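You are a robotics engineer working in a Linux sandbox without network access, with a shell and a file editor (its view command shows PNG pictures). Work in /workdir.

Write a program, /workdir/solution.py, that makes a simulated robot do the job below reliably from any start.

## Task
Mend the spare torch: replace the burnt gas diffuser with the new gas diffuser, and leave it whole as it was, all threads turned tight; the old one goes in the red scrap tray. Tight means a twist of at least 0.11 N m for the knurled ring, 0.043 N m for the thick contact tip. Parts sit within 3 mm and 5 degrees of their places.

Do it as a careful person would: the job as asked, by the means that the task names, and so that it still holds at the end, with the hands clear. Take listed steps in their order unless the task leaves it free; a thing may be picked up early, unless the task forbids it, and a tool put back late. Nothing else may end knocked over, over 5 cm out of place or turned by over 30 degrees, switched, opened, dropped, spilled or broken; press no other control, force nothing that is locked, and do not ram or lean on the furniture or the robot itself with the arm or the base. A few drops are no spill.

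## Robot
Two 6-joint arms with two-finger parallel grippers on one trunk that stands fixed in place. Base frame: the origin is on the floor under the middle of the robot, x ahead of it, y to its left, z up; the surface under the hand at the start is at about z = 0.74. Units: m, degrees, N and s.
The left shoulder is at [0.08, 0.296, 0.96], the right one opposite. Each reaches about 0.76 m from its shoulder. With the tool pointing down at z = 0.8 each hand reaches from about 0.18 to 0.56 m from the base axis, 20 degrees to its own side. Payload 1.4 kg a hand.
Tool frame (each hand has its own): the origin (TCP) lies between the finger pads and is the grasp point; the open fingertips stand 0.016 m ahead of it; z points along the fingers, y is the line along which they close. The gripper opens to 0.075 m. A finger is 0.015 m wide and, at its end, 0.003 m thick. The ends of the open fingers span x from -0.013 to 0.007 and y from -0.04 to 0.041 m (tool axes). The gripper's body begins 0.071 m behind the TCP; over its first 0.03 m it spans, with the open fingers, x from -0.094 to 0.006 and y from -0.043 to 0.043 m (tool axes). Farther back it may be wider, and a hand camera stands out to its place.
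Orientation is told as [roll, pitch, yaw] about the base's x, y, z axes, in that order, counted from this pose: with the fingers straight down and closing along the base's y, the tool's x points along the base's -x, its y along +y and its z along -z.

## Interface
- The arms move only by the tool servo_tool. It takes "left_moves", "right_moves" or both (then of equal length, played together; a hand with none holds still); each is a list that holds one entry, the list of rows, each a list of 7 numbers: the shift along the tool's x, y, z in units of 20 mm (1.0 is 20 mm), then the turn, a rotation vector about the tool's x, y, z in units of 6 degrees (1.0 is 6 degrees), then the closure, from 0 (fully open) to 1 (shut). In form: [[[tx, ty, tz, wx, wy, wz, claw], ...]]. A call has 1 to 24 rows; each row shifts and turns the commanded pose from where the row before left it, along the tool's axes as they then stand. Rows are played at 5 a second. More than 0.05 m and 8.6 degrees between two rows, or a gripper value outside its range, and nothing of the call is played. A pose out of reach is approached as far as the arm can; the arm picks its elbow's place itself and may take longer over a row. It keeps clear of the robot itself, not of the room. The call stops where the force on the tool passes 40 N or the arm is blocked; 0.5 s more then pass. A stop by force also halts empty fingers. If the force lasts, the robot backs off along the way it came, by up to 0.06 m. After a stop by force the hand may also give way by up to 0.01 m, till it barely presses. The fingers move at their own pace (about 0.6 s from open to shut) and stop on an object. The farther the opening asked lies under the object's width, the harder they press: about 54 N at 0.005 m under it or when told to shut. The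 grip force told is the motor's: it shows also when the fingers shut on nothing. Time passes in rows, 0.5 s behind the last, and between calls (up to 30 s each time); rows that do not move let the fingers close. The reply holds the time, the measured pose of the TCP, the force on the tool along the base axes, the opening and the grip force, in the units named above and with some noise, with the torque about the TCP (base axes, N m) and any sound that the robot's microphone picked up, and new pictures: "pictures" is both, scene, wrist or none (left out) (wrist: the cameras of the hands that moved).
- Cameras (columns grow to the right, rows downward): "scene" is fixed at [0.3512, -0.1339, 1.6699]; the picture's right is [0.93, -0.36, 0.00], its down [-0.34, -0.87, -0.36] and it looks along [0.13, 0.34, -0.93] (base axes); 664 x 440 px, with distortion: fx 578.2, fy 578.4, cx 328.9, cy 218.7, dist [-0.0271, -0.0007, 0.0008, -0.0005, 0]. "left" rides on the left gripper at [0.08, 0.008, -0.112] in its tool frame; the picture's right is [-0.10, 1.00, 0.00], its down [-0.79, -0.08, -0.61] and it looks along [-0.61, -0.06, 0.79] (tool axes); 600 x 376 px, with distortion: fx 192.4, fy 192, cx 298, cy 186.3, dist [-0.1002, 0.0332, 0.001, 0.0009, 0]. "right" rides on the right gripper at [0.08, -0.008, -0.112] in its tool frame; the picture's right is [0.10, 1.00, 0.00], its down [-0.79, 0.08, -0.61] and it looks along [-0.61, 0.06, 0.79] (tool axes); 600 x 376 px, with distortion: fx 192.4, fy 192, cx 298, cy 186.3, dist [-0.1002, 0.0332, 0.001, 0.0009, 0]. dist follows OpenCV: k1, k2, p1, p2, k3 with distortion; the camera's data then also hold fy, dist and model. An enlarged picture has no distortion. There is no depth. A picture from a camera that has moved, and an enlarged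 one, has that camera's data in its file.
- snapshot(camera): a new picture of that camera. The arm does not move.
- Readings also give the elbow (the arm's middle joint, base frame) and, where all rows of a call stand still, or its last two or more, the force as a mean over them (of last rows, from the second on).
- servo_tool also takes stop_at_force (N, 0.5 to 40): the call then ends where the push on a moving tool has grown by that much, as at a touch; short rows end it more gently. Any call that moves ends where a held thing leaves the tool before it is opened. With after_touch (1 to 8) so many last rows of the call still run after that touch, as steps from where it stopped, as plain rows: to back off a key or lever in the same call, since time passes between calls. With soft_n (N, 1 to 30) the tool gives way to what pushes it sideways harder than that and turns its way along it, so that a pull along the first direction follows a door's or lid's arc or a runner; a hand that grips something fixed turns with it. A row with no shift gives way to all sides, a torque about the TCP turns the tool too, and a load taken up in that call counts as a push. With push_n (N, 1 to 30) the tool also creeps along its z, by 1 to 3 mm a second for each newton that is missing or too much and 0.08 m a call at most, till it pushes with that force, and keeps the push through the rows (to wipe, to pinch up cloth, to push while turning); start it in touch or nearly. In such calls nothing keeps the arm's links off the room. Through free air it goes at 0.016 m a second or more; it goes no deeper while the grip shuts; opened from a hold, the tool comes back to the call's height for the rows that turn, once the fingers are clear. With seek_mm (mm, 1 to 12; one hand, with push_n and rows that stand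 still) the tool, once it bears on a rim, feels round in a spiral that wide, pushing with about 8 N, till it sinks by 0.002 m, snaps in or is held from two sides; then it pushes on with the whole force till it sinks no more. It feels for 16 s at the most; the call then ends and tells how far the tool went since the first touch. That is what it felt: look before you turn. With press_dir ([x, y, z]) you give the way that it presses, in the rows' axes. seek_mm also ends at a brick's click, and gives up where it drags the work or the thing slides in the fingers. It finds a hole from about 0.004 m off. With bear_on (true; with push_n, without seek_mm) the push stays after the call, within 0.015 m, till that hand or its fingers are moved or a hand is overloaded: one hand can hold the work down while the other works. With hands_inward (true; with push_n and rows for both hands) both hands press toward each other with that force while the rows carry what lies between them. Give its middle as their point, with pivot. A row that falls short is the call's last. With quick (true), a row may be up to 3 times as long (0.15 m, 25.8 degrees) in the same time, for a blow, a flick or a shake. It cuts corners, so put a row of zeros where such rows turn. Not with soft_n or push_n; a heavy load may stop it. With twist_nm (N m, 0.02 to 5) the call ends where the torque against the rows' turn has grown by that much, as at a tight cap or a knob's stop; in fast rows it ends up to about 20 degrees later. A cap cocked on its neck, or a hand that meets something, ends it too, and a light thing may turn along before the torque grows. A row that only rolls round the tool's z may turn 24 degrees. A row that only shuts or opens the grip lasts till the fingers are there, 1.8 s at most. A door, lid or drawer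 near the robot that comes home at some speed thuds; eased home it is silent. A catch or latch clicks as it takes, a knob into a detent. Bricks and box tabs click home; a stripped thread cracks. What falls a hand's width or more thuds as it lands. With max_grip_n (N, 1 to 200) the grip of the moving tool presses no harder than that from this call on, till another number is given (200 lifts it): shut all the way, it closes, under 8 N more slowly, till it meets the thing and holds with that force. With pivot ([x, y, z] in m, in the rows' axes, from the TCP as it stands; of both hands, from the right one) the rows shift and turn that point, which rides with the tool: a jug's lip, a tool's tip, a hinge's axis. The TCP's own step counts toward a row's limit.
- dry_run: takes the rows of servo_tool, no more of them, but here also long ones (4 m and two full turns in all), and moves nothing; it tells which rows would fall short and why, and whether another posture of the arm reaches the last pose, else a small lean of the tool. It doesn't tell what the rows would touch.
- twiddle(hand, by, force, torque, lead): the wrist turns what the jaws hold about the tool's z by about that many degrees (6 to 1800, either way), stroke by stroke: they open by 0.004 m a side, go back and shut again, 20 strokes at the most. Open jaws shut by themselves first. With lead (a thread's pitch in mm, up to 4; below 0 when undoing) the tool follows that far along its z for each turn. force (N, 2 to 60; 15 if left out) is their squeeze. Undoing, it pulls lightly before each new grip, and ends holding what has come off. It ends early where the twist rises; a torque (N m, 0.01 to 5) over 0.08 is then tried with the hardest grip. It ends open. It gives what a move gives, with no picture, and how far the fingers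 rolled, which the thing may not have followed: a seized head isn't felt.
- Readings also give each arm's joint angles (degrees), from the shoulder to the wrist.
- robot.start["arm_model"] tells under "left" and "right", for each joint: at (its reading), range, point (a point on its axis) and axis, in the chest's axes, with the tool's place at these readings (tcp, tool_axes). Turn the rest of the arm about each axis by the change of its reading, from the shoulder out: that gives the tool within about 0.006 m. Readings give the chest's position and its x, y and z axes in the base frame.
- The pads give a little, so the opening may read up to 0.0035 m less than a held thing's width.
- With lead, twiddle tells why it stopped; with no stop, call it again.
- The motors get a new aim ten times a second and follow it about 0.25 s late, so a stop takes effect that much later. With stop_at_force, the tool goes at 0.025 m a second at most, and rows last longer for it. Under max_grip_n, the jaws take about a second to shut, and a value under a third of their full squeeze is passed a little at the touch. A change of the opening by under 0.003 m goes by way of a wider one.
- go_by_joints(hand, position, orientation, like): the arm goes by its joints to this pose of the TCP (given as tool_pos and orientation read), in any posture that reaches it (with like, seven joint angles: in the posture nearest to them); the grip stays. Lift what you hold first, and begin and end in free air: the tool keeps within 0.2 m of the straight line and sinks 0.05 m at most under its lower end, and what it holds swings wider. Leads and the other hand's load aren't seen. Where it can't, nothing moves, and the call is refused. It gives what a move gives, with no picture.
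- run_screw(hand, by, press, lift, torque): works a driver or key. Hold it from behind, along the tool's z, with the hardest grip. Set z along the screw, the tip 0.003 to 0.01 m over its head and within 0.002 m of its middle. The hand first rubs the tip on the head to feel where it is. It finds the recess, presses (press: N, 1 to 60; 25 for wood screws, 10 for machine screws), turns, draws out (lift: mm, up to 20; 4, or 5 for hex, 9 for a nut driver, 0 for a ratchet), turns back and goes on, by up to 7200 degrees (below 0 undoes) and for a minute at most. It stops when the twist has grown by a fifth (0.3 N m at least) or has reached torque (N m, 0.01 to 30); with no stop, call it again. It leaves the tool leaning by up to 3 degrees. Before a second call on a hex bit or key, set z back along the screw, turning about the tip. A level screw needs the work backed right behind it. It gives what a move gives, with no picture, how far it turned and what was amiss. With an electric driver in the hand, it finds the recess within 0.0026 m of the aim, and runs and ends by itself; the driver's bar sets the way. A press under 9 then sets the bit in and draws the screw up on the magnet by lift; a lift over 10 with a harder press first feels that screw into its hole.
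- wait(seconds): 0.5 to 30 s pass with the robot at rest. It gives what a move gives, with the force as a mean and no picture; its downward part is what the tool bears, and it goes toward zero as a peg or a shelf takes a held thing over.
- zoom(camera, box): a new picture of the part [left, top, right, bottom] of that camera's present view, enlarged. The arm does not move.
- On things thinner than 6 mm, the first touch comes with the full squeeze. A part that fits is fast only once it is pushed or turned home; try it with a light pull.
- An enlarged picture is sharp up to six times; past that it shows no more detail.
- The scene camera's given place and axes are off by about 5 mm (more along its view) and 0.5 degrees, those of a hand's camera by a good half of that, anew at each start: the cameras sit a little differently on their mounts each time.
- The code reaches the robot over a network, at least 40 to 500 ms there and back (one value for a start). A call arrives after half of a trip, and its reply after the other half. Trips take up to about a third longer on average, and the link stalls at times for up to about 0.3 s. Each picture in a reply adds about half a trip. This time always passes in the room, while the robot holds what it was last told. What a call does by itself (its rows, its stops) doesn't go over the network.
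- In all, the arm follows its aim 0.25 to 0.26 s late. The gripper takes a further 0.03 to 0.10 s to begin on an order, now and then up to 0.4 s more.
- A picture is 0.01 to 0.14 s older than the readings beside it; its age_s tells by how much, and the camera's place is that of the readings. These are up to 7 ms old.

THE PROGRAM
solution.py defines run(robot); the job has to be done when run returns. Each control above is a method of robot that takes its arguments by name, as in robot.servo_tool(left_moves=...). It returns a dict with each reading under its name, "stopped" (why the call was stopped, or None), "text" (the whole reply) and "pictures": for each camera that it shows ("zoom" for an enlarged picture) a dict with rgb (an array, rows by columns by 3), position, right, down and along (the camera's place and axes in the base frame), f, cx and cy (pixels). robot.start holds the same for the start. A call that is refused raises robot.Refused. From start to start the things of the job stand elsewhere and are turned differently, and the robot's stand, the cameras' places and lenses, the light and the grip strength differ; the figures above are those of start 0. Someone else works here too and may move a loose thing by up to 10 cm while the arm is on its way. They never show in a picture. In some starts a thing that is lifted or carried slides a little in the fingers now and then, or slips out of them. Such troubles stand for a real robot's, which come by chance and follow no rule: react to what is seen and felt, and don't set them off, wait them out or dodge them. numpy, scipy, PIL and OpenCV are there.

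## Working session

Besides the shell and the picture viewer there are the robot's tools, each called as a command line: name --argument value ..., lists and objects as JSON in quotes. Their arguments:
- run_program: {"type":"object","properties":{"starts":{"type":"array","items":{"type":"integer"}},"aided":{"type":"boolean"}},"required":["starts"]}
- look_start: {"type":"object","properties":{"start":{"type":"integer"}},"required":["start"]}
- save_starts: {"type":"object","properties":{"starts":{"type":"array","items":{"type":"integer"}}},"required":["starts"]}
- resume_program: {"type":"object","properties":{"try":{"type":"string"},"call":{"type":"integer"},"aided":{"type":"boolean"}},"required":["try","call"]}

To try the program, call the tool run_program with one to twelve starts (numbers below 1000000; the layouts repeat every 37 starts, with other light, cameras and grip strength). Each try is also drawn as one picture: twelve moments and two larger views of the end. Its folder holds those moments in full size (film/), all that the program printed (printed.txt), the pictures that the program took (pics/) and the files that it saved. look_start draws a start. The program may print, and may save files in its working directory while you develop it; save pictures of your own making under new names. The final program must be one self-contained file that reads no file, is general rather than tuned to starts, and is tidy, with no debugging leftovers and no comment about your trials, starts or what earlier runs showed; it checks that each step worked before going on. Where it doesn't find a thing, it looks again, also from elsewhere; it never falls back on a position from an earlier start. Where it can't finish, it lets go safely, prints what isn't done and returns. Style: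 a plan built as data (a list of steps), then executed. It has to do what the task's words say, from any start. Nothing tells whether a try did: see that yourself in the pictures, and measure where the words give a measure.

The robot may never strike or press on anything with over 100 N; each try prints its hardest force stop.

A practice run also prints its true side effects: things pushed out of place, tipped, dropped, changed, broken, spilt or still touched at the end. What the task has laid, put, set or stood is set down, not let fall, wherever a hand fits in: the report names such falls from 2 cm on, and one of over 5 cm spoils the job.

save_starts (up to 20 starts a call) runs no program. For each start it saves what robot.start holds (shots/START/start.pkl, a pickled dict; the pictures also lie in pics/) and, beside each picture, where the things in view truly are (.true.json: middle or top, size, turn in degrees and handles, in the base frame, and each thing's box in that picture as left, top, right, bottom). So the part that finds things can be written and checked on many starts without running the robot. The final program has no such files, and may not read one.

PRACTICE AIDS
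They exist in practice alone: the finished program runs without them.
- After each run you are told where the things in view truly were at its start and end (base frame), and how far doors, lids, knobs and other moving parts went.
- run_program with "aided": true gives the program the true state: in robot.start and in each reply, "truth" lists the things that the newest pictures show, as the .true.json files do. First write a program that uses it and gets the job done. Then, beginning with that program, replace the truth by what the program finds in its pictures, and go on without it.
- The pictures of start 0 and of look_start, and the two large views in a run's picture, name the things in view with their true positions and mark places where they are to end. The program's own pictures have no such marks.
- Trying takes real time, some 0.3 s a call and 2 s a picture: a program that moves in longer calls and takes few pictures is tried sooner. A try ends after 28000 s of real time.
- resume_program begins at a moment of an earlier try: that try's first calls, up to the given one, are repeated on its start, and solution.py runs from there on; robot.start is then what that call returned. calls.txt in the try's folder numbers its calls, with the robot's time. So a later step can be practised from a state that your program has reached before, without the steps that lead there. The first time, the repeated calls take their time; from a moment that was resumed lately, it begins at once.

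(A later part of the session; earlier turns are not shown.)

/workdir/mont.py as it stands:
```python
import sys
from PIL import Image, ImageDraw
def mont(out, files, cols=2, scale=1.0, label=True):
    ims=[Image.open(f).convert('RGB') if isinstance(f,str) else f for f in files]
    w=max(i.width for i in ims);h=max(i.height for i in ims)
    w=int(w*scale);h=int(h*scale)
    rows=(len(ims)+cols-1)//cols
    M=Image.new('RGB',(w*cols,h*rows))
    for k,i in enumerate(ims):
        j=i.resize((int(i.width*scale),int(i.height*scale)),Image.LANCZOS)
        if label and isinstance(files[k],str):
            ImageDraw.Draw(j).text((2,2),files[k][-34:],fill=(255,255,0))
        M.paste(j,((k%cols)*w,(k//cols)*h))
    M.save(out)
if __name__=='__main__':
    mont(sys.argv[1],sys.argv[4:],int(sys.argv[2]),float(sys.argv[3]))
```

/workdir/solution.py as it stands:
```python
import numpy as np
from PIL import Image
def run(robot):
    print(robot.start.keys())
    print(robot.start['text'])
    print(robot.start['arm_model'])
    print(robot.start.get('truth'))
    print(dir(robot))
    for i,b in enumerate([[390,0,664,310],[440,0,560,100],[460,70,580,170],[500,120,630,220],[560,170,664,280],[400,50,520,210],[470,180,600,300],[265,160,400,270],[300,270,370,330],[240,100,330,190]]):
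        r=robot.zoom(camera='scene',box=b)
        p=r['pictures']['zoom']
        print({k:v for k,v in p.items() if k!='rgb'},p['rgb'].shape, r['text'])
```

View /workdir/tmp/a.png

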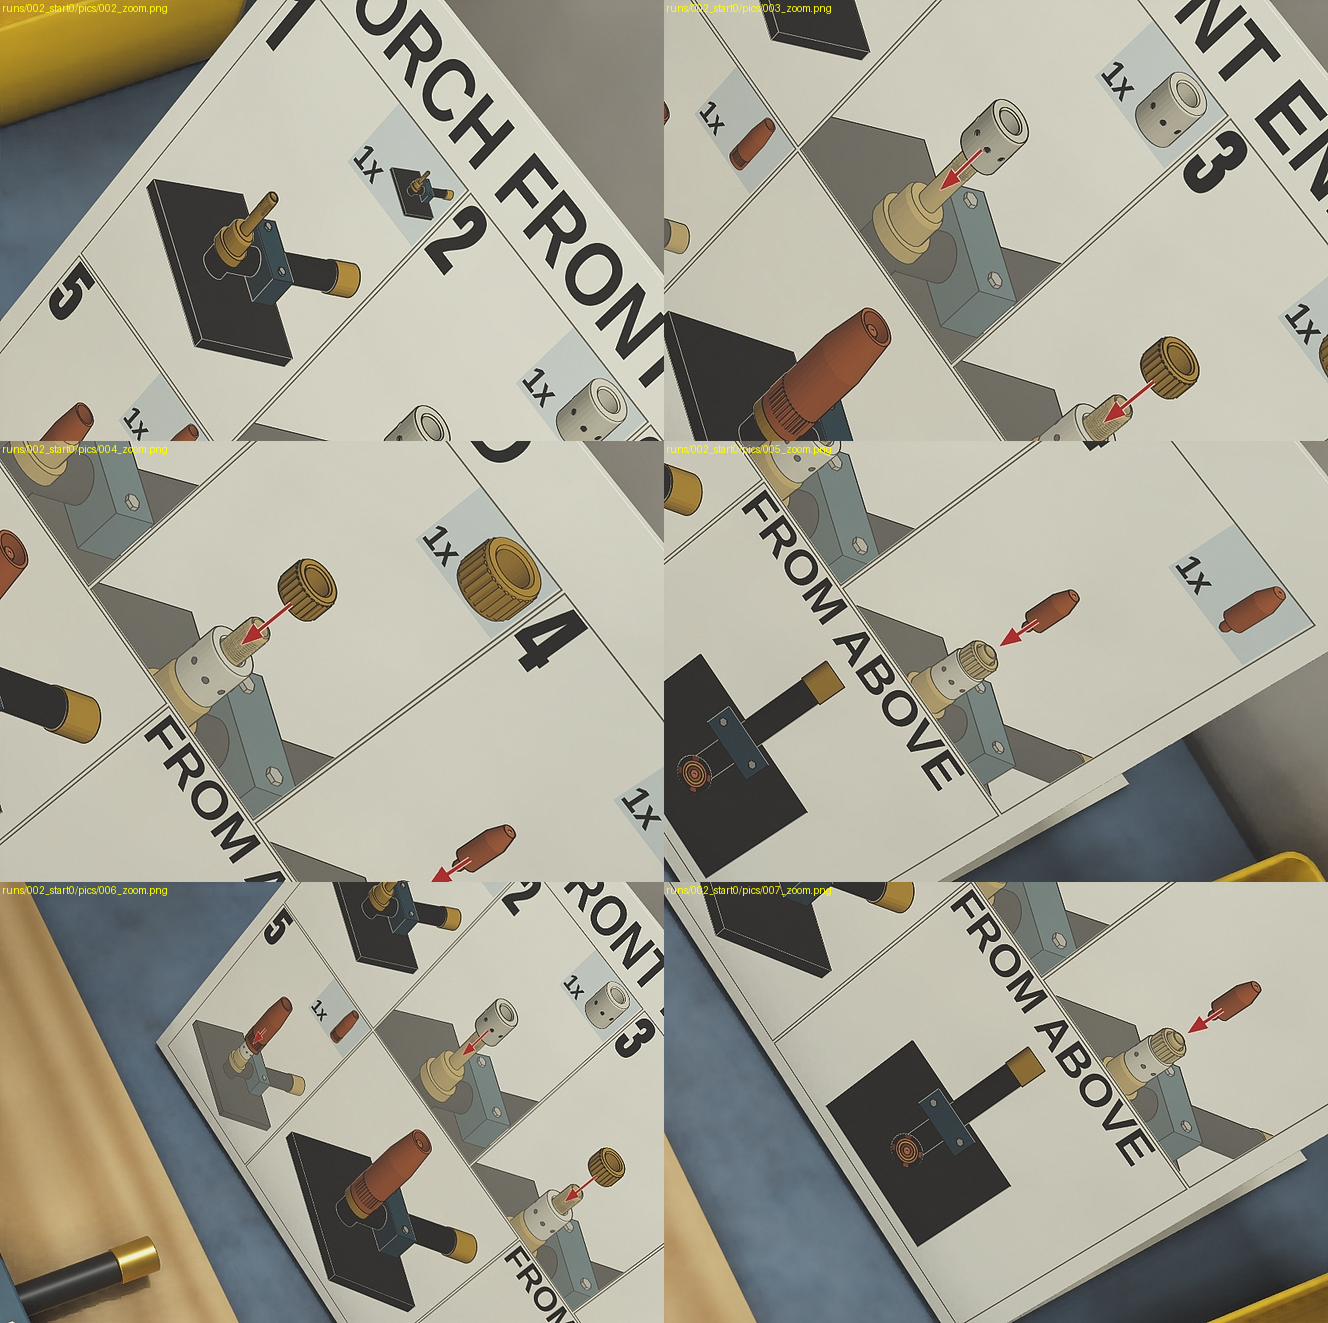

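View /workdir/tmp/b.png

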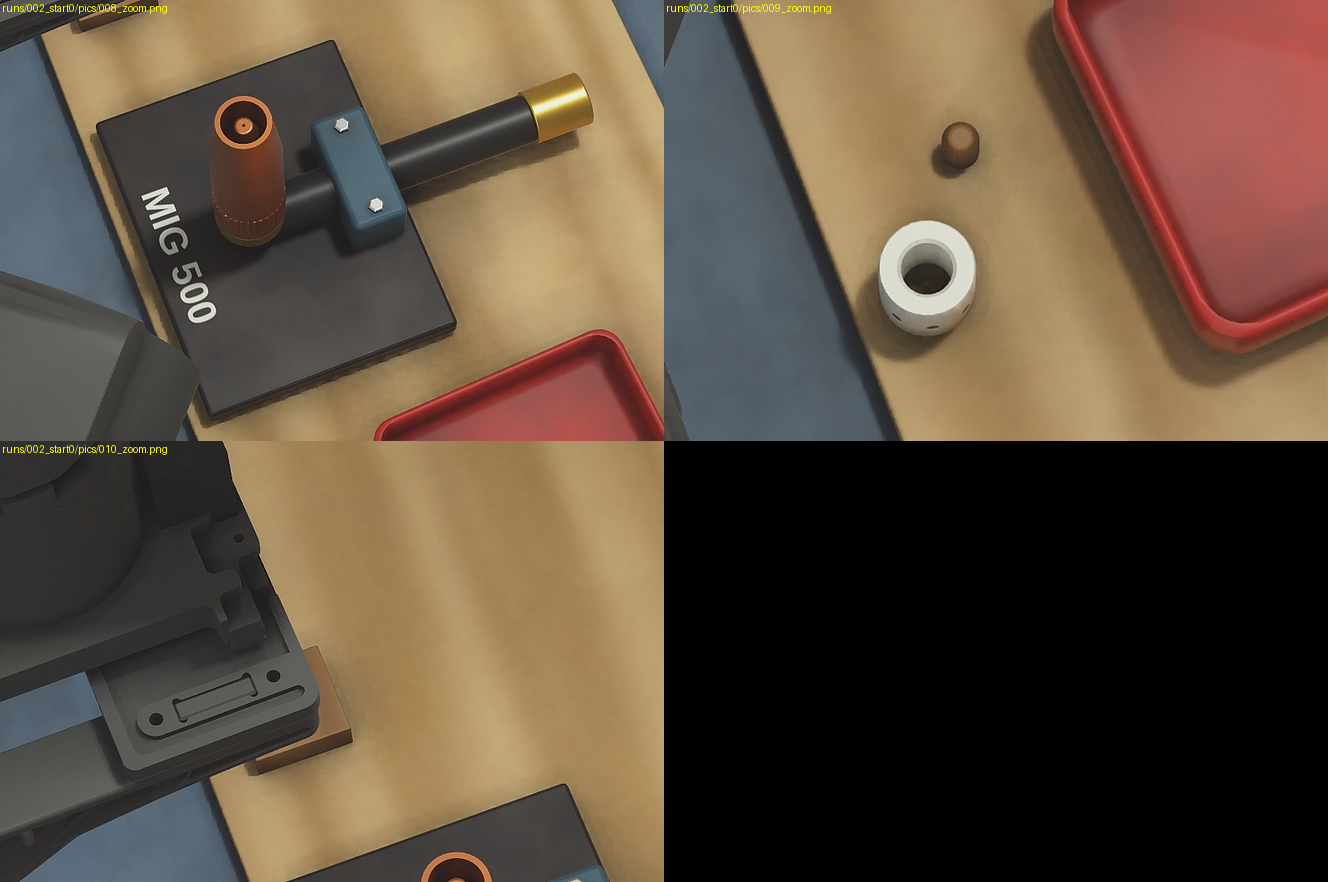

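View /workdir/runs/002_start0/film.png

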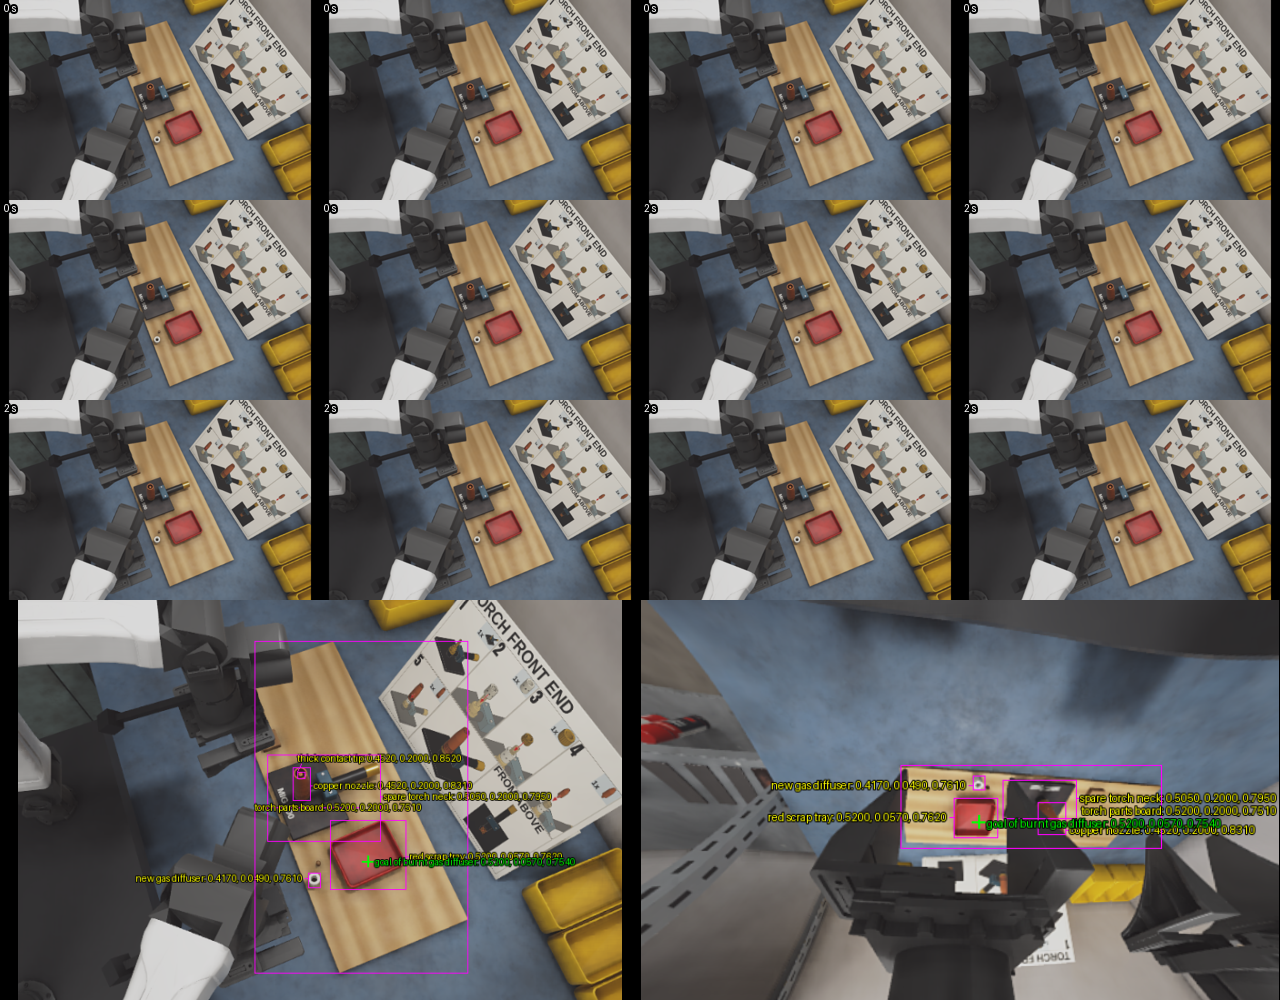

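```bash
cd /workdir; python3 - <<'E'
import json,pickle,numpy as np
from PIL import Image
from mont import mont
ims=[]
for s in range(20):
    st=pickle.load(open(f'shots/{s}/start.pkl','rb'))
    T={}
    for c in ['scene','left','right']:
        for t in json.load(open(f'shots/{s}/pics/000_{c}.true.json'))['things']: T[t['name']]=t
    print(s,'cam',st['pictures']['scene']['position'],st['pictures']['scene']['along'],st['pictures']['scene']['f'],st['pictures']['scene']['rgb'].shape,st['pictures']['left']['f'],st['pictures']['left']['rgb'].shape,'L',st['left_tool_pos'],'R',st['right_tool_pos'],st['chest position'])
    for n,t in T.items():
        if n!='scrap': print('    ',n,t.get('centre'),t['size'],t['yaw'],t.get('foot_top_z'))
    ims.append(Image.fromarray(st['pictures']['scene']['rgb']))
mont('tmp/a.png',ims[:12],3,0.85)
mont('tmp/b.png',ims[12:],3,0.85)
E
```

```text
0 cam [ 0.3512 -0.1339  1.6699] [ 0.132   0.3395 -0.9313] 578.2 (440, 664, 3) 192.4 (376, 600, 3) L [0.3195, 0.2365, 0.9924] R [0.2679, -0.0276, 0.9938] [0.0, -0.0001, 0.9599]
     new gas diffuser [0.417, 0.049, 0.761] [0.021, 0.021, 0.022] 120.0 [0.75, 0.772]
     thick contact tip [0.452, 0.2, 0.852] [0.012, 0.012, 0.038] -90.0 [0.833, 0.871]
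     copper nozzle [0.452, 0.2, 0.831] [0.029, 0.029, 0.086] -90.0 [0.788, 0.874]
     spare torch neck [0.505, 0.2, 0.795] [0.14, 0.195, 0.091] -90.0 [0.75, 0.841]
     torch parts board [0.52, 0.2, 0.751] [0.62, 0.24, 0.022] -90.0 [0.74, 0.762]
     red scrap tray [0.52, 0.057, 0.762] [0.11, 0.09, 0.025] 3.0 [0.75, 0.775]
1 cam [0.2967 0.0583 1.7288] [ 2.100e-01  1.000e-04 -9.777e-01] 371.1 (440, 664, 3) 192.4 (376, 600, 3) L [0.2889, 0.166, 0.9927] R [0.264, -0.0627, 0.9936] [-0.0, 0.0001, 0.9601]
     new gas diffuser [0.379, 0.052, 0.751] [0.021, 0.021, 0.022] 153.0 [0.74, 0.762]
     thick contact tip [0.452, 0.1, 0.852] [0.012, 0.012, 0.038] -90.0 [0.833, 0.871]
     copper nozzle [0.452, 0.1, 0.831] [0.029, 0.029, 0.086] -90.0 [0.788, 0.874]
     spare torch neck [0.505, 0.1, 0.795] [0.14, 0.195, 0.091] -90.0 [0.75, 0.841]
     red scrap tray [0.46, -0.135, 0.762] [0.11, 0.09, 0.025] -90.0 [0.75, 0.775]
     torch parts board [0.52, 0.1, 0.751] [0.62, 0.24, 0.022] -90.0 [0.74, 0.762]
2 cam [0.2207 0.0113 1.7169] [ 0.3224  0.0024 -0.9466] 578.2 (440, 664, 3) 192.4 (376, 600, 3) L [0.3119, 0.1154, 0.9937] R [0.2971, -0.1561, 1.0164] [0.0001, -0.0001, 0.9599]
     new gas diffuser [0.566, -0.071, 0.761] [0.021, 0.021, 0.022] -139.0 [0.75, 0.772]
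     thick contact tip [0.502, 0.05, 0.852] [0.012, 0.012, 0.038] -90.0 [0.833, 0.871]
     copper nozzle [0.502, 0.05, 0.831] [0.029, 0.029, 0.086] -90.0 [0.788, 0.874]
     spare torch neck [0.555, 0.05, 0.795] [0.14, 0.195, 0.091] -90.0 [0.75, 0.841]
     red scrap tray [0.51, -0.185, 0.762] [0.11, 0.09, 0.025] -90.0 [0.75, 0.775]
     torch parts board [0.57, 0.05, 0.751] [0.62, 0.24, 0.022] -90.0 [0.74, 0.762]
3 cam [0.2794 0.3146 1.7365] [ 0.2306 -0.3164 -0.9202] 578.2 (440, 664, 3) 192.4 (376, 600, 3) L [0.2463, 0.4784, 0.9892] R [0.2657, -0.0681, 0.992] [-0.0001, -0.0002, 0.9602]
     new gas diffuser [0.497, -0.098, 0.761] [0.021, 0.021, 0.022] 84.0 [0.75, 0.772]
     thick contact tip [0.452, 0.1, 0.852] [0.012, 0.012, 0.038] -90.0 [0.833, 0.871]
     copper nozzle [0.452, 0.1, 0.831] [0.029, 0.029, 0.086] -90.0 [0.788, 0.874]
     red scrap tray [0.412, -0.122, 0.762] [0.11, 0.09, 0.025] -5.0 [0.75, 0.775]
     spare torch neck [0.504, 0.1, 0.795] [0.14, 0.195, 0.091] -90.0 [0.75, 0.841]
     torch parts board [0.52, 0.1, 0.751] [0.62, 0.24, 0.022] -90.0 [0.74, 0.762]
4 cam [0.2808 0.2486 1.7351] [ 0.2386 -0.1907 -0.9522] 578.2 (440, 664, 3) 192.4 (376, 600, 3) L [0.3269, 0.222, 0.9934] R [0.269, -0.0395, 0.9932] [0.0001, 0.0, 0.9601]
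     new gas diffuser [0.49, -0.057, 0.761] [0.021, 0.021, 0.022] -125.0 [0.75, 0.772]
     thick contact tip [0.502, 0.15, 0.852] [0.012, 0.012, 0.038] -90.0 [0.833, 0.871]
     copper nozzle [0.502, 0.15, 0.831] [0.029, 0.029, 0.086] -90.0 [0.788, 0.874]
     red scrap tray [0.39, 0.004, 0.758] [0.11, 0.09, 0.025] 23.0 [0.74, 0.776]
     spare torch neck [0.555, 0.15, 0.795] [0.14, 0.195, 0.091] -90.0 [0.75, 0.841]
     torch parts board [0.57, 0.15, 0.751] [0.62, 0.24, 0.022] -90.0 [0.74, 0.762]
5 cam [0.2289 0.3303 1.733 ] [ 0.262  -0.3232 -0.9093] 578.2 (440, 664, 3) 192.4 (376, 600, 3) L [0.2424, 0.4832, 0.9897] R [0.3108, -0.1207, 0.9935] [0.0001, -0.0, 0.9601]
     new gas diffuser [0.474, -0.004, 0.761] [0.021, 0.021, 0.022] -132.0 [0.75, 0.772]
     thick contact tip [0.452, 0.1, 0.852] [0.012, 0.012, 0.038] -90.0 [0.833, 0.871]
     copper nozzle [0.452, 0.1, 0.831] [0.029, 0.029, 0.086] -90.0 [0.788, 0.874]
     red scrap tray [0.46, -0.135, 0.762] [0.11, 0.09, 0.025] -90.0 [0.75, 0.775]
     spare torch neck [0.505, 0.1, 0.795] [0.14, 0.195, 0.091] -90.0 [0.75, 0.841]
     torch parts board [0.52, 0.1, 0.751] [0.62, 0.24, 0.022] -90.0 [0.74, 0.762]
6 cam [ 0.1464 -0.0354  1.7088] [ 0.2992  0.0788 -0.9509] 447.2 (440, 664, 3) 192.4 (376, 600, 3) L [0.2999, 0.1524, 0.9925] R [0.2591, -0.0874, 0.9928] [0.0, 0.0001, 0.96]
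     new gas diffuser [0.365, -0.046, 0.751] [0.021, 0.021, 0.022] -126.0 [0.74, 0.762]
     thick contact tip [0.452, 0.1, 0.852] [0.012, 0.012, 0.038] -90.0 [0.833, 0.871]
     copper nozzle [0.452, 0.1, 0.831] [0.029, 0.029, 0.086] -90.0 [0.788, 0.874]
     spare torch neck [0.505, 0.1, 0.795] [0.14, 0.195, 0.091] -90.0 [0.75, 0.841]
     torch parts board [0.52, 0.1, 0.751] [0.62, 0.24, 0.022] -90.0 [0.74, 0.762]
     red scrap tray [0.511, -0.076, 0.762] [0.11, 0.09, 0.025] 76.0 [0.75, 0.775]
7 cam [0.3496 0.0772 1.752 ] [ 0.1623 -0.0721 -0.9841] 494.6 (440, 664, 3) 192.4 (376, 600, 3) L [0.3084, 0.1235, 0.9939] R [0.3072, -0.1281, 0.9934] [-0.0001, 0.0, 0.96]
     new gas diffuser [0.397, -0.077, 0.751] [0.021, 0.021, 0.022] 138.0 [0.74, 0.762]
     thick contact tip [0.502, 0.05, 0.852] [0.012, 0.012, 0.038] -90.0 [0.833, 0.871]
     copper nozzle [0.502, 0.05, 0.831] [0.029, 0.029, 0.086] -90.0 [0.788, 0.874]
     spare torch neck [0.555, 0.05, 0.795] [0.14, 0.195, 0.091] -90.0 [0.75, 0.841]
     red scrap tray [0.553, -0.138, 0.762] [0.11, 0.09, 0.025] 99.0 [0.75, 0.775]
     torch parts board [0.57, 0.05, 0.751] [0.62, 0.24, 0.022] -90.0 [0.74, 0.762]
8 cam [ 0.2593 -0.4884  1.582 ] [ 0.2397  0.5646 -0.7898] 578.2 (440, 664, 3) 192.4 (376, 600, 3) L [0.2954, 0.1604, 0.9925] R [0.2657, -0.066, 0.992] [-0.0, -0.0001, 0.9599]
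     new gas diffuser [0.34, -0.04, 0.751] [0.021, 0.021, 0.022] -81.0 [0.74, 0.762]
     thick contact tip [0.452, 0.1, 0.852] [0.012, 0.012, 0.038] -90.0 [0.833, 0.871]
     copper nozzle [0.452, 0.1, 0.831] [0.029, 0.029, 0.086] -90.0 [0.788, 0.874]
     spare torch neck [0.505, 0.1, 0.795] [0.14, 0.195, 0.091] -90.0 [0.75, 0.841]
     red scrap tray [0.46, -0.135, 0.762] [0.11, 0.09, 0.025] -90.0 [0.75, 0.775]
     torch parts board [0.52, 0.1, 0.751] [0.62, 0.24, 0.022] -90.0 [0.74, 0.762]
9 cam [0.1411 0.2179 1.7114] [ 0.349  -0.1422 -0.9263] 578.2 (440, 664, 3) 192.4 (376, 600, 3) L [0.2988, 0.2623, 0.9919] R [0.2677, -0.0576, 0.9932] [0.0002, -0.0, 0.9602]
     new gas diffuser [0.443, 0.05, 0.761] [0.021, 0.021, 0.022] 141.0 [0.75, 0.772]
     thick contact tip [0.452, 0.15, 0.852] [0.012, 0.012, 0.038] -90.0 [0.833, 0.871]
     copper nozzle [0.452, 0.15, 0.831] [0.029, 0.029, 0.086] -90.0 [0.788, 0.874]
     red scrap tray [0.401, -0.06, 0.762] [0.11, 0.09, 0.025] -153.0 [0.75, 0.775]
     spare torch neck [0.505, 0.15, 0.795] [0.14, 0.195, 0.091] -90.0 [0.75, 0.841]
     torch parts board [0.52, 0.15, 0.751] [0.62, 0.24, 0.022] -90.0 [0.74, 0.762]
10 cam [0.2254 0.0569 1.7339] [ 0.2418  0.0124 -0.9702] 478.9 (440, 664, 3) 192.4 (376, 600, 3) L [0.3284, 0.2222, 0.9927] R [0.2697, -0.0349, 0.9942] [0.0, 0.0001, 0.96]
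     new gas diffuser [0.403, 0.046, 0.751] [0.021, 0.021, 0.022] -19.0 [0.74, 0.762]
     thick contact tip [0.502, 0.15, 0.852] [0.012, 0.012, 0.038] -90.0 [0.833, 0.871]
     copper nozzle [0.502, 0.15, 0.831] [0.029, 0.029, 0.086] -90.0 [0.788, 0.874]
     spare torch neck [0.555, 0.15, 0.795] [0.14, 0.195, 0.091] -90.0 [0.75, 0.841]
     red scrap tray [0.51, -0.085, 0.762] [0.11, 0.09, 0.025] -90.0 [0.75, 0.775]
     torch parts board [0.57, 0.15, 0.751] [0.62, 0.24, 0.022] -90.0 [0.74, 0.762]
11 cam [0.1446 0.0681 1.7131] [ 0.334  -0.0024 -0.9426] 562.1 (440, 664, 3) 192.4 (376, 600, 3) L [0.2956, 0.1544, 1.0285] R [0.3119, -0.1132, 0.994] [0.0002, 0.0001, 0.96]
     new gas diffuser [0.456, 0.005, 0.761] [0.021, 0.021, 0.022] -108.0 [0.75, 0.772]
     thick contact tip [0.452, 0.1, 0.852] [0.012, 0.012, 0.038] -90.0 [0.833, 0.871]
     copper nozzle [0.452, 0.1, 0.831] [0.029, 0.029, 0.086] -90.0 [0.788, 0.874]
     red scrap tray [0.427, -0.113, 0.762] [0.11, 0.09, 0.025] -156.0 [0.75, 0.775]
     spare torch neck [0.505, 0.1, 0.795] [0.14, 0.195, 0.091] -90.0 [0.75, 0.841]
     torch parts board [0.52, 0.1, 0.751] [0.62, 0.24, 0.022] -90.0 [0.74, 0.762]
12 cam [ 0.2931 -0.2769  1.6957] [ 0.1785  0.3469 -0.9208] 567.2 (440, 664, 3) 192.4 (376, 600, 3) L [0.2899, 0.1715, 0.9918] R [0.2597, -0.0842, 0.9921] [-0.0, -0.0001, 0.9601]
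     new gas diffuser [0.493, -0.019, 0.761] [0.021, 0.021, 0.022] 60.0 [0.75, 0.772]
     thick contact tip [0.452, 0.1, 0.852] [0.012, 0.012, 0.038] -90.0 [0.833, 0.871]
     copper nozzle [0.452, 0.1, 0.831] [0.029, 0.029, 0.086] -90.0 [0.788, 0.874]
     red scrap tray [0.378, -0.104, 0.76] [0.11, 0.09, 0.025] 122.0 [0.74, 0.78]
     spare torch neck [0.505, 0.1, 0.795] [0.14, 0.195, 0.091] -90.0 [0.75, 0.841]
     torch parts board [0.52, 0.1, 0.751] [0.62, 0.24, 0.022] -90.0 [0.74, 0.762]
13 cam [0.1164 0.0636 2.0624] [ 0.274  -0.0163 -0.9616] 578.2 (440, 664, 3) 192.4 (376, 600, 3) L [0.2913, 0.172, 0.9915] R [0.3069, -0.1292, 0.9932] [-0.0, 0.0, 0.9599]
     new gas diffuser [0.497, -0.1, 0.761] [0.021, 0.021, 0.022] -148.0 [0.75, 0.772]
     thick contact tip [0.452, 0.1, 0.852] [0.012, 0.012, 0.038] -90.0 [0.833, 0.871]
     copper nozzle [0.452, 0.1, 0.831] [0.029, 0.029, 0.086] -90.0 [0.788, 0.874]
     red scrap tray [0.416, -0.121, 0.762] [0.11, 0.09, 0.025] -80.0 [0.75, 0.775]
     spare torch neck [0.505, 0.1, 0.795] [0.14, 0.195, 0.091] -90.0 [0.75, 0.841]
     torch parts board [0.52, 0.1, 0.751] [0.62, 0.24, 0.022] -90.0 [0.74, 0.762]
14 cam [0.2617 0.2023 1.7077] [ 0.2117 -0.2237 -0.9514] 561.7 (440, 664, 3) 192.4 (376, 600, 3) L [0.3218, 0.2336, 0.9921] R [0.3144, -0.1095, 0.9933] [-0.0002, 0.0001, 0.9598]
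     new gas diffuser [0.376, 0.049, 0.751] [0.021, 0.021, 0.022] 22.0 [0.74, 0.762]
     thick contact tip [0.452, 0.1, 0.852] [0.012, 0.012, 0.038] -90.0 [0.833, 0.871]
     copper nozzle [0.452, 0.1, 0.831] [0.029, 0.029, 0.086] -90.0 [0.788, 0.874]
     red scrap tray [0.385, -0.062, 0.761] [0.11, 0.09, 0.025] 133.0 [0.74, 0.782]
     spare torch neck [0.504, 0.1, 0.795] [0.14, 0.195, 0.091] -90.0 [0.75, 0.841]
     torch parts board [0.52, 0.1, 0.751] [0.62, 0.24, 0.022] -90.0 [0.74, 0.762]
15 cam [ 0.3178 -0.1263  1.7058] [ 0.1628  0.3356 -0.9279] 578.2 (440, 664, 3) 192.4 (376, 600, 3) L [0.3356, 0.2863, 0.9922] R [0.2691, -0.0325, 0.9947] [-0.0, 0.0001, 0.9601]
     new gas diffuser [0.418, 0.226, 0.751] [0.021, 0.021, 0.022] -128.0 [0.74, 0.762]
     thick contact tip [0.502, 0.2, 0.852] [0.012, 0.012, 0.038] -90.0 [0.833, 0.871]
     copper nozzle [0.502, 0.2, 0.831] [0.029, 0.029, 0.086] -90.0 [0.788, 0.874]
     spare torch neck [0.555, 0.2, 0.795] [0.14, 0.195, 0.091] -90.0 [0.75, 0.841]
     red scrap tray [0.51, -0.035, 0.762] [0.11, 0.09, 0.025] -90.0 [0.75, 0.775]
     torch parts board [0.57, 0.2, 0.751] [0.62, 0.24, 0.022] -90.0 [0.74, 0.762]
16 cam [0.2288 0.1183 1.7303] [ 0.2304 -0.0394 -0.9723] 498.2 (440, 664, 3) 192.4 (376, 600, 3) L [0.3083, 0.2527, 1.0287] R [0.2675, -0.0388, 0.9947] [-0.0001, -0.0001, 0.9601]
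     new gas diffuser [0.502, 0.045, 0.761] [0.021, 0.021, 0.022] 158.0 [0.75, 0.772]
     thick contact tip [0.452, 0.15, 0.852] [0.012, 0.012, 0.038] -90.0 [0.833, 0.871]
     copper nozzle [0.452, 0.15, 0.831] [0.029, 0.029, 0.086] -90.0 [0.788, 0.874]
     red scrap tray [0.381, -0.059, 0.76] [0.11, 0.09, 0.025] -3.0 [0.74, 0.78]
     spare torch neck [0.505, 0.15, 0.795] [0.14, 0.195, 0.091] -90.0 [0.75, 0.841]
     torch parts board [0.52, 0.15, 0.751] [0.62, 0.24, 0.022] -90.0 [0.74, 0.762]
17 cam [0.2086 0.1361 1.7125] [ 0.2822  0.     -0.9594] 485.2 (440, 664, 3) 192.4 (376, 600, 3) L [0.2818, 0.2826, 0.9923] R [0.2693, -0.0427, 0.9935] [-0.0, 0.0001, 0.9601]
     new gas diffuser [0.42, 0.173, 0.751] [0.021, 0.021, 0.022] -28.0 [0.74, 0.762]
     thick contact tip [0.502, 0.2, 0.852] [0.012, 0.012, 0.038] -90.0 [0.833, 0.871]
     copper nozzle [0.502, 0.2, 0.831] [0.029, 0.029, 0.086] -90.0 [0.788, 0.874]
     red scrap tray [0.523, -0.009, 0.762] [0.11, 0.09, 0.025] -20.0 [0.75, 0.775]
     spare torch neck [0.555, 0.2, 0.795] [0.14, 0.195, 0.091] -90.0 [0.75, 0.841]
     torch parts board [0.57, 0.2, 0.751] [0.62, 0.24, 0.022] -90.0 [0.74, 0.762]
18 cam [0.1613 0.3137 2.0709] [ 0.2318 -0.183  -0.9554] 578.2 (440, 664, 3) 192.4 (376, 600, 3) L [0.3325, 0.2201, 0.9921] R [0.2633, -0.0769, 0.9922] [0.0, -0.0, 0.96]
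     new gas diffuser [0.347, 0.042, 0.751] [0.021, 0.021, 0.022] 158.0 [0.74, 0.762]
     thick contact tip [0.452, 0.1, 0.852] [0.012, 0.012, 0.038] -90.0 [0.833, 0.871]
     copper nozzle [0.452, 0.1, 0.831] [0.029, 0.029, 0.086] -90.0 [0.788, 0.874]
     spare torch neck [0.504, 0.1, 0.795] [0.14, 0.195, 0.091] -90.0 [0.75, 0.841]
     red scrap tray [0.463, -0.091, 0.762] [0.11, 0.09, 0.025] -111.0 [0.75, 0.775]
     torch parts board [0.52, 0.1, 0.751] [0.62, 0.24, 0.022] -90.0 [0.74, 0.762]
19 cam [0.2295 0.0029 1.7717] [ 0.2052 -0.0019 -0.9787] 430.1 (440, 664, 3) 192.4 (376, 600, 3) L [0.298, 0.1465, 0.993] R [0.3096, -0.1197, 0.9933] [0.0001, -0.0, 0.9598]
     new gas diffuser [0.344, -0.063, 0.751] [0.021, 0.021, 0.022] 140.0 [0.74, 0.762]
     thick contact tip [0.452, 0.1, 0.852] [0.012, 0.012, 0.038] -90.0 [0.833, 0.871]
     copper nozzle [0.452, 0.1, 0.831] [0.029, 0.029, 0.086] -90.0 [0.788, 0.874]
     red scrap tray [0.46, -0.135, 0.762] [0.11, 0.09, 0.025] -90.0 [0.75, 0.775]
     spare torch neck [0.505, 0.1, 0.795] [0.14, 0.195, 0.091] -90.0 [0.75, 0.841]
     torch parts board [0.52, 0.1, 0.751] [0.62, 0.24, 0.022] -90.0 [0.74, 0.762]
```

View /workdir/tmp/a.png

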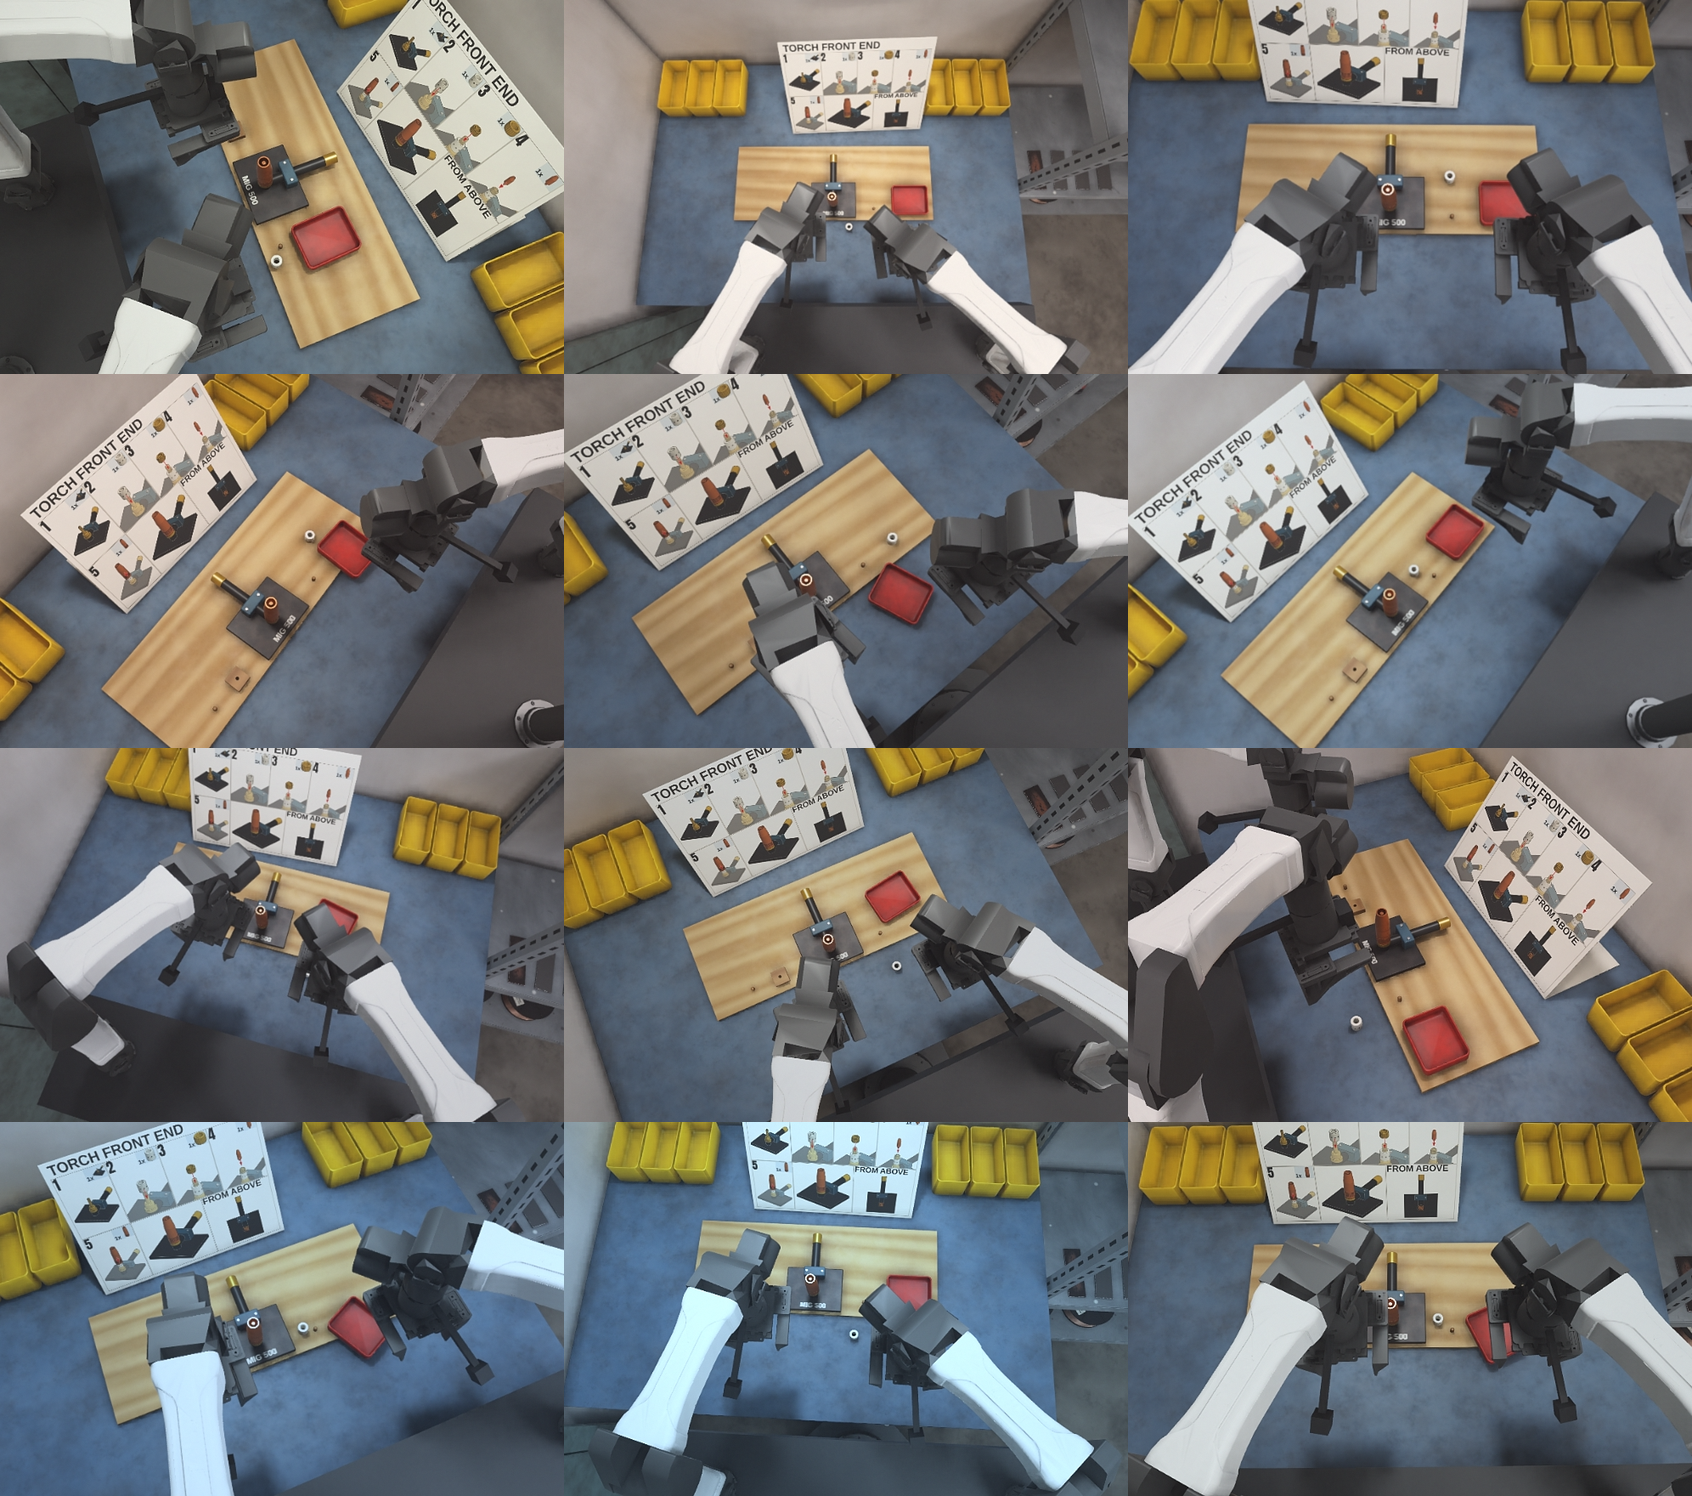

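```bash
cd /workdir
cat > kin.py <<'E'
import numpy as np
from scipy.spatial.transform import Rotation as Rot
R0=np.diag([-1.,1,-1])
def T(R=np.eye(3),p=(0,0,0)):
    M=np.eye(4);M[:3,:3]=R;M[:3,3]=p;return M
def rpy(o): return Rot.from_euler('xyz',o,degrees=True).as_matrix()@R0
def torpy(R): return Rot.from_matrix(R@R0).as_euler('xyz',degrees=True)
def rv(v): return Rot.from_rotvec(v).as_matrix()
def lg(R): return Rot.from_matrix(R).as_rotvec()
class Kin:
    def __init__(s,start,side):
        m=start['arm_model'][side]
        s.at=np.array(m['at']);s.rng=np.array(m['range']);s.pt=np.array(m['point']);s.ax=np.array(m['axis'])
        s.C=T(np.array(start['chest axes']).T,start['chest position'])
        s.M=T(np.array(m['tool_axes']).T,m['tcp'])
    def fk(s,q,jac=False):
        A=s.C.copy();J=[]
        for i in range(7):
            a=A[:3,:3]@s.ax[i];p=A[:3,:3]@s.pt[i]+A[:3,3];J.append((a,p))
            R=rv(s.ax[i]*np.radians(q[i]-s.at[i]));A=A@T(R,s.pt[i]-R@s.pt[i])
        A=A@s.M
        if jac: return A,np.array([np.r_[np.cross(a,A[:3,3]-p),a] for a,p in J]).T
        return A
    def ik(s,G,q=None):
        q=(s.at if q is None else np.array(q,float)).copy()
        for _ in range(60):
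            A,J=s.fk(q,True);e=np.r_[G[:3,3]-A[:3,3],lg(G[:3,:3]@A[:3,:3].T)]
            W=np.array([1,1,1,.3,.3,.3]);J=J*W[:,None];e=e*W
            if np.linalg.norm(e)<1e-5:break
            d=np.degrees(J.T@np.linalg.solve(J@J.T+1e-5*np.eye(6),e));d*=min(1,15/max(abs(d).max(),1e-9))
            q=np.clip(q+d,s.rng[:,0],s.rng[:,1])
        return q,np.linalg.norm(e)
E
python3 - <<'E'
import pickle,numpy as np
from kin import *
np.set_printoptions(precision=4,suppress=True,linewidth=160)
st=pickle.load(open('shots/0/start.pkl','rb'))
K=Kin(st,'left')
for s in [0,1,2]:
    st2=pickle.load(open(f'shots/{s}/start.pkl','rb'))
    print(K.fk(st2['arm_model']['left']['at'])[:3,3],st2['left_tool_pos'],{k:v for k,v in st2['pictures']['left'].items() if k in('f','fy','cx','cy','dist')})
for xy in [(.452,.2),(.452,.1),(.502,.2),(.502,.15),(.502,.05),(.452,.05)]:
  for z in [.835,.865,.89]:
    out=[]
    for yaw in range(-150,151,10):
        q,e=K.ik(T(rpy([0,0,yaw]),[*xy,z]))
        if e<2e-4: out.append((yaw,int(q[3]),int(q[6])))
    print(xy,z,[o[0] for o in out], 'elbow',min(o[1] for o in out),max(o[1] for o in out))
print(K.ik(T(rpy([0,0,60]),[.502,.05,.835])),K.ik(T(rpy([0,0,0]),[.452,.2,.835])))
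E
```

```text
[0.3194 0.2365 0.9922] [0.3195, 0.2365, 0.9924] {'f': 192.4, 'cx': 298.0, 'cy': 186.3, 'fy': 192.0, 'dist': array([-0.1002,  0.0332,  0.001 ,  0.0009,  0.    ])}
[0.2889 0.1658 0.9926] [0.2889, 0.166, 0.9927] {'f': 192.4, 'cx': 298.0, 'cy': 186.3, 'fy': 192.0, 'dist': array([-0.1002,  0.0332,  0.001 ,  0.0009,  0.    ])}
[0.3119 0.1154 0.9936] [0.3119, 0.1154, 0.9937] {'f': 192.4, 'cx': 298.0, 'cy': 186.3, 'fy': 192.0, 'dist': array([-0.1002,  0.0332,  0.001 ,  0.0009,  0.    ])}
(0.452, 0.2) 0.835 [-130, -120, -110, -100, -90, -80, -70, -60, -50, -40, -30, -20, -10, 0, 10, 20, 30, 40, 50, 60, 70, 80, 90, 100] elbow 75 97
(0.452, 0.2) 0.865 [-130, -120, -110, -100, -90, -80, -70, -60, -50, -40, -30, -20, -10, 0, 10, 20, 30, 40, 50, 60, 70, 80, 90, 100] elbow 71 93
(0.452, 0.2) 0.89 [-130, -120, -110, -100, -90, -80, -70, -60, -50, -40, -30, -20, -10, 0, 10, 20, 30, 40, 50, 60, 70, 80, 90, 100] elbow 67 90
(0.452, 0.1) 0.835 [-150, -140, -130, -120, -110, -100, -90, -80, -70, -60, -50, -40, -30, -20, -10, 0, 10, 20, 30, 40, 50, 60, 70, 80, 90] elbow 58 87
(0.452, 0.1) 0.865 [-150, -140, -130, -120, -110, -100, -90, -80, -70, -60, -50, -40, -30, -20, -10, 0, 10, 20, 30, 40, 50, 60, 70, 80, 90] elbow 53 83
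(0.452, 0.1) 0.89 [-150, -140, -130, -120, -110, -100, -90, -80, -70, -60, -50, -40, -30, -20, -10, 0, 10, 20, 30, 40, 50, 60, 70, 80, 90] elbow 47 79
(0.502, 0.2) 0.835 [-130, -120, -110, -100, -90, -80, -70, -60, -50, -40, -30, -20, -10, 0, 10, 20, 30, 40, 50, 60, 70, 80, 90, 100, 110] elbow 49 82
(0.502, 0.2) 0.865 [-130, -120, -110, -100, -90, -80, -70, -60, -50, -40, -30, -20, -10, 0, 10, 20, 30, 40, 50, 60, 70, 80, 90, 100, 110] elbow 43 78
(0.502, 0.2) 0.89 [-130, -120, -110, -100, -90, -80, -70, -60, -50, -40, -30, -20, -10, 0, 10, 20, 30, 40, 50, 60, 70, 80, 90, 100, 110] elbow 36 74
(0.502, 0.15) 0.835 [-140, -130, -120, -110, -100, -90, -80, -70, -60, -50, -40, -30, -20, -10, 0, 10, 20, 30, 40, 50, 60, 70, 80, 90, 100] elbow 38 76
(0.502, 0.15) 0.865 [-140, -130, -120, -110, -100, -90, -80, -70, -60, -50, -40, -30, -20, -10, 0, 10, 20, 30, 40, 50, 60, 70, 80, 90, 100] elbow 29 72
(0.502, 0.15) 0.89 [-140, -130, -120, -110, -100, -90, -80, -70, -60, 20, 30, 40, 50, 60, 70, 80, 90, 100] elbow 30 68
(0.502, 0.05) 0.835 [-150, -140, -130, -120, -110, 50, 60, 70, 80, 90] elbow 30 56
(0.502, 0.05) 0.865 [-150, -140, -130, -120, 60, 70, 80, 90] elbow 30 51
(0.502, 0.05) 0.89 [-150, -140, -130, 70, 80, 90] elbow 29 45
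(0.452, 0.05) 0.835 [-150, -140, -130, -120, -110, -100, -90, -80, -70, -60, -50, -40, -30, -20, -10, 0, 10, 20, 30, 40, 50, 60, 70, 80, 90] elbow 40 77
(0.452, 0.05) 0.865 [-150, -140, -130, -120, -110, -100, -90, -80, -70, -60, -50, -40, -30, -20, -10, 0, 10, 20, 30, 40, 50, 60, 70, 80, 90] elbow 31 73
(0.452, 0.05) 0.89 [-150, -140, -130, -120, -110, -100, -90, -80, -70, 0, 10, 20, 30, 40, 50, 60, 70, 80, 90] elbow 29 69
(array([24.513 , 64.2161,  0.    , 39.4187, 76.359 , 89.9986, 84.5336]), np.float64(2.580568099531079e-07)) (array([12.8812, 44.6576,  0.    , 75.7856, 59.5495, 90.    , 12.9012]), np.float64(2.0357721082399315e-08))
```

```bash
cd /workdir; cat > devh.py <<'E'
import pickle
np.set_printoptions(precision=4,suppress=True,linewidth=200)
class Log:
    def __init__(s,robot):
        s.r=robot;s.start=robot.start;s.Refused=robot.Refused;s.log=[('start',{},s.strip(robot.start))];s.last=robot.start
    def strip(s,r):
        d=dict(r);d['pictures']={c:{k:v for k,v in p.items() if k!='rgb'} for c,p in r.get('pictures',{}).items()};return d
    def __getattr__(s,n):
        f=getattr(s.r,n)
        def g(**k):
            r=f(**k);s.log.append((n,k,s.strip(r)))
            if 'left_tool_pos' in r: s.last=r
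            return r
        return g
    def save(s): pickle.dump(s.log,open('log.pkl','wb'))
def pose(r,side): return T(rpy(r[side+'_orientation']),r[side+'_tool_pos'])
def rows_between(A,B,claw,step=.02,turn=6,n=None):
    w=lg(A[:3,:3].T@B[:3,:3]);d=B[:3,3]-A[:3,3]
    n=n or max(1,int(np.ceil(max(np.linalg.norm(d)/step,np.degrees(np.linalg.norm(w))/turn))))
    return [[*map(float,(A[:3,:3]@rv(w*i/n)).T@d/n/.02),*map(float,np.degrees(w)/n/6),claw] for i in range(n)]
def err(A,B): return np.r_[(A[:3,3]-B[:3,3])*1e3,np.degrees(lg(A[:3,:3]@B[:3,:3].T))].round(2)
E
cat > e1.py <<'E'
def run(robot):
    robot=Log(robot)
    try: main(robot)
    finally: robot.save()
def main(robot):
    cmd={s:pose(robot.start,s) for s in('left','right')}
    def go(side,G,claw=0,**k):
        rows=rows_between(cmd[side],G,claw)
        for i in range(0,len(rows),24): r=robot.servo_tool(**{side+'_moves':[rows[i:i+24]]},**k)
        cmd[side]=G
        print(len(robot.log)-1,r['time_s'],side,'err',err(pose(r,side),G),r[side+'_contact_force'],r[side+'_ft_torque'],r[side+'_joint angles'],r['stopped'])
        return r
    r=go('right',T(rpy([0,0,0]),[.25,-.35,1.0]));print(r['text'])
    go('left',T(rpy([0,0,0]),[.25,.5,1.0]))
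    robot.snapshot(camera='scene')
    for b in [[265,160,400,270],[275,170,350,243],[245,80,355,153]]: robot.zoom(camera='scene',box=b)
    G=T(rpy([0,0,0]),[.452,.2,.92])
    go('left',G)
    for i in range(3): go('left',G)
    r=robot.wait(seconds=2);print(err(pose(r,'left'),G),r['text'])
    for ax in range(3):
        for d in [1]*5+[-1]*5:
            G=G.copy();G[ax,3]+=d*.001;go('left',G)
    for yaw in [0,45,90,-45,-90,-125]:
        G=T(rpy([0,0,yaw]),[.452,.2,.92]);go('left',G)
        r=robot.snapshot(camera='left')
        robot.zoom(camera='left',box=[200,70,400,196])
    print(r['text'],r.keys())
    go('left',G,1);robot.zoom(camera='left',box=[200,130,400,256])
E
cat kin.py devh.py e1.py > solution.py
```

```text
(no output)
```

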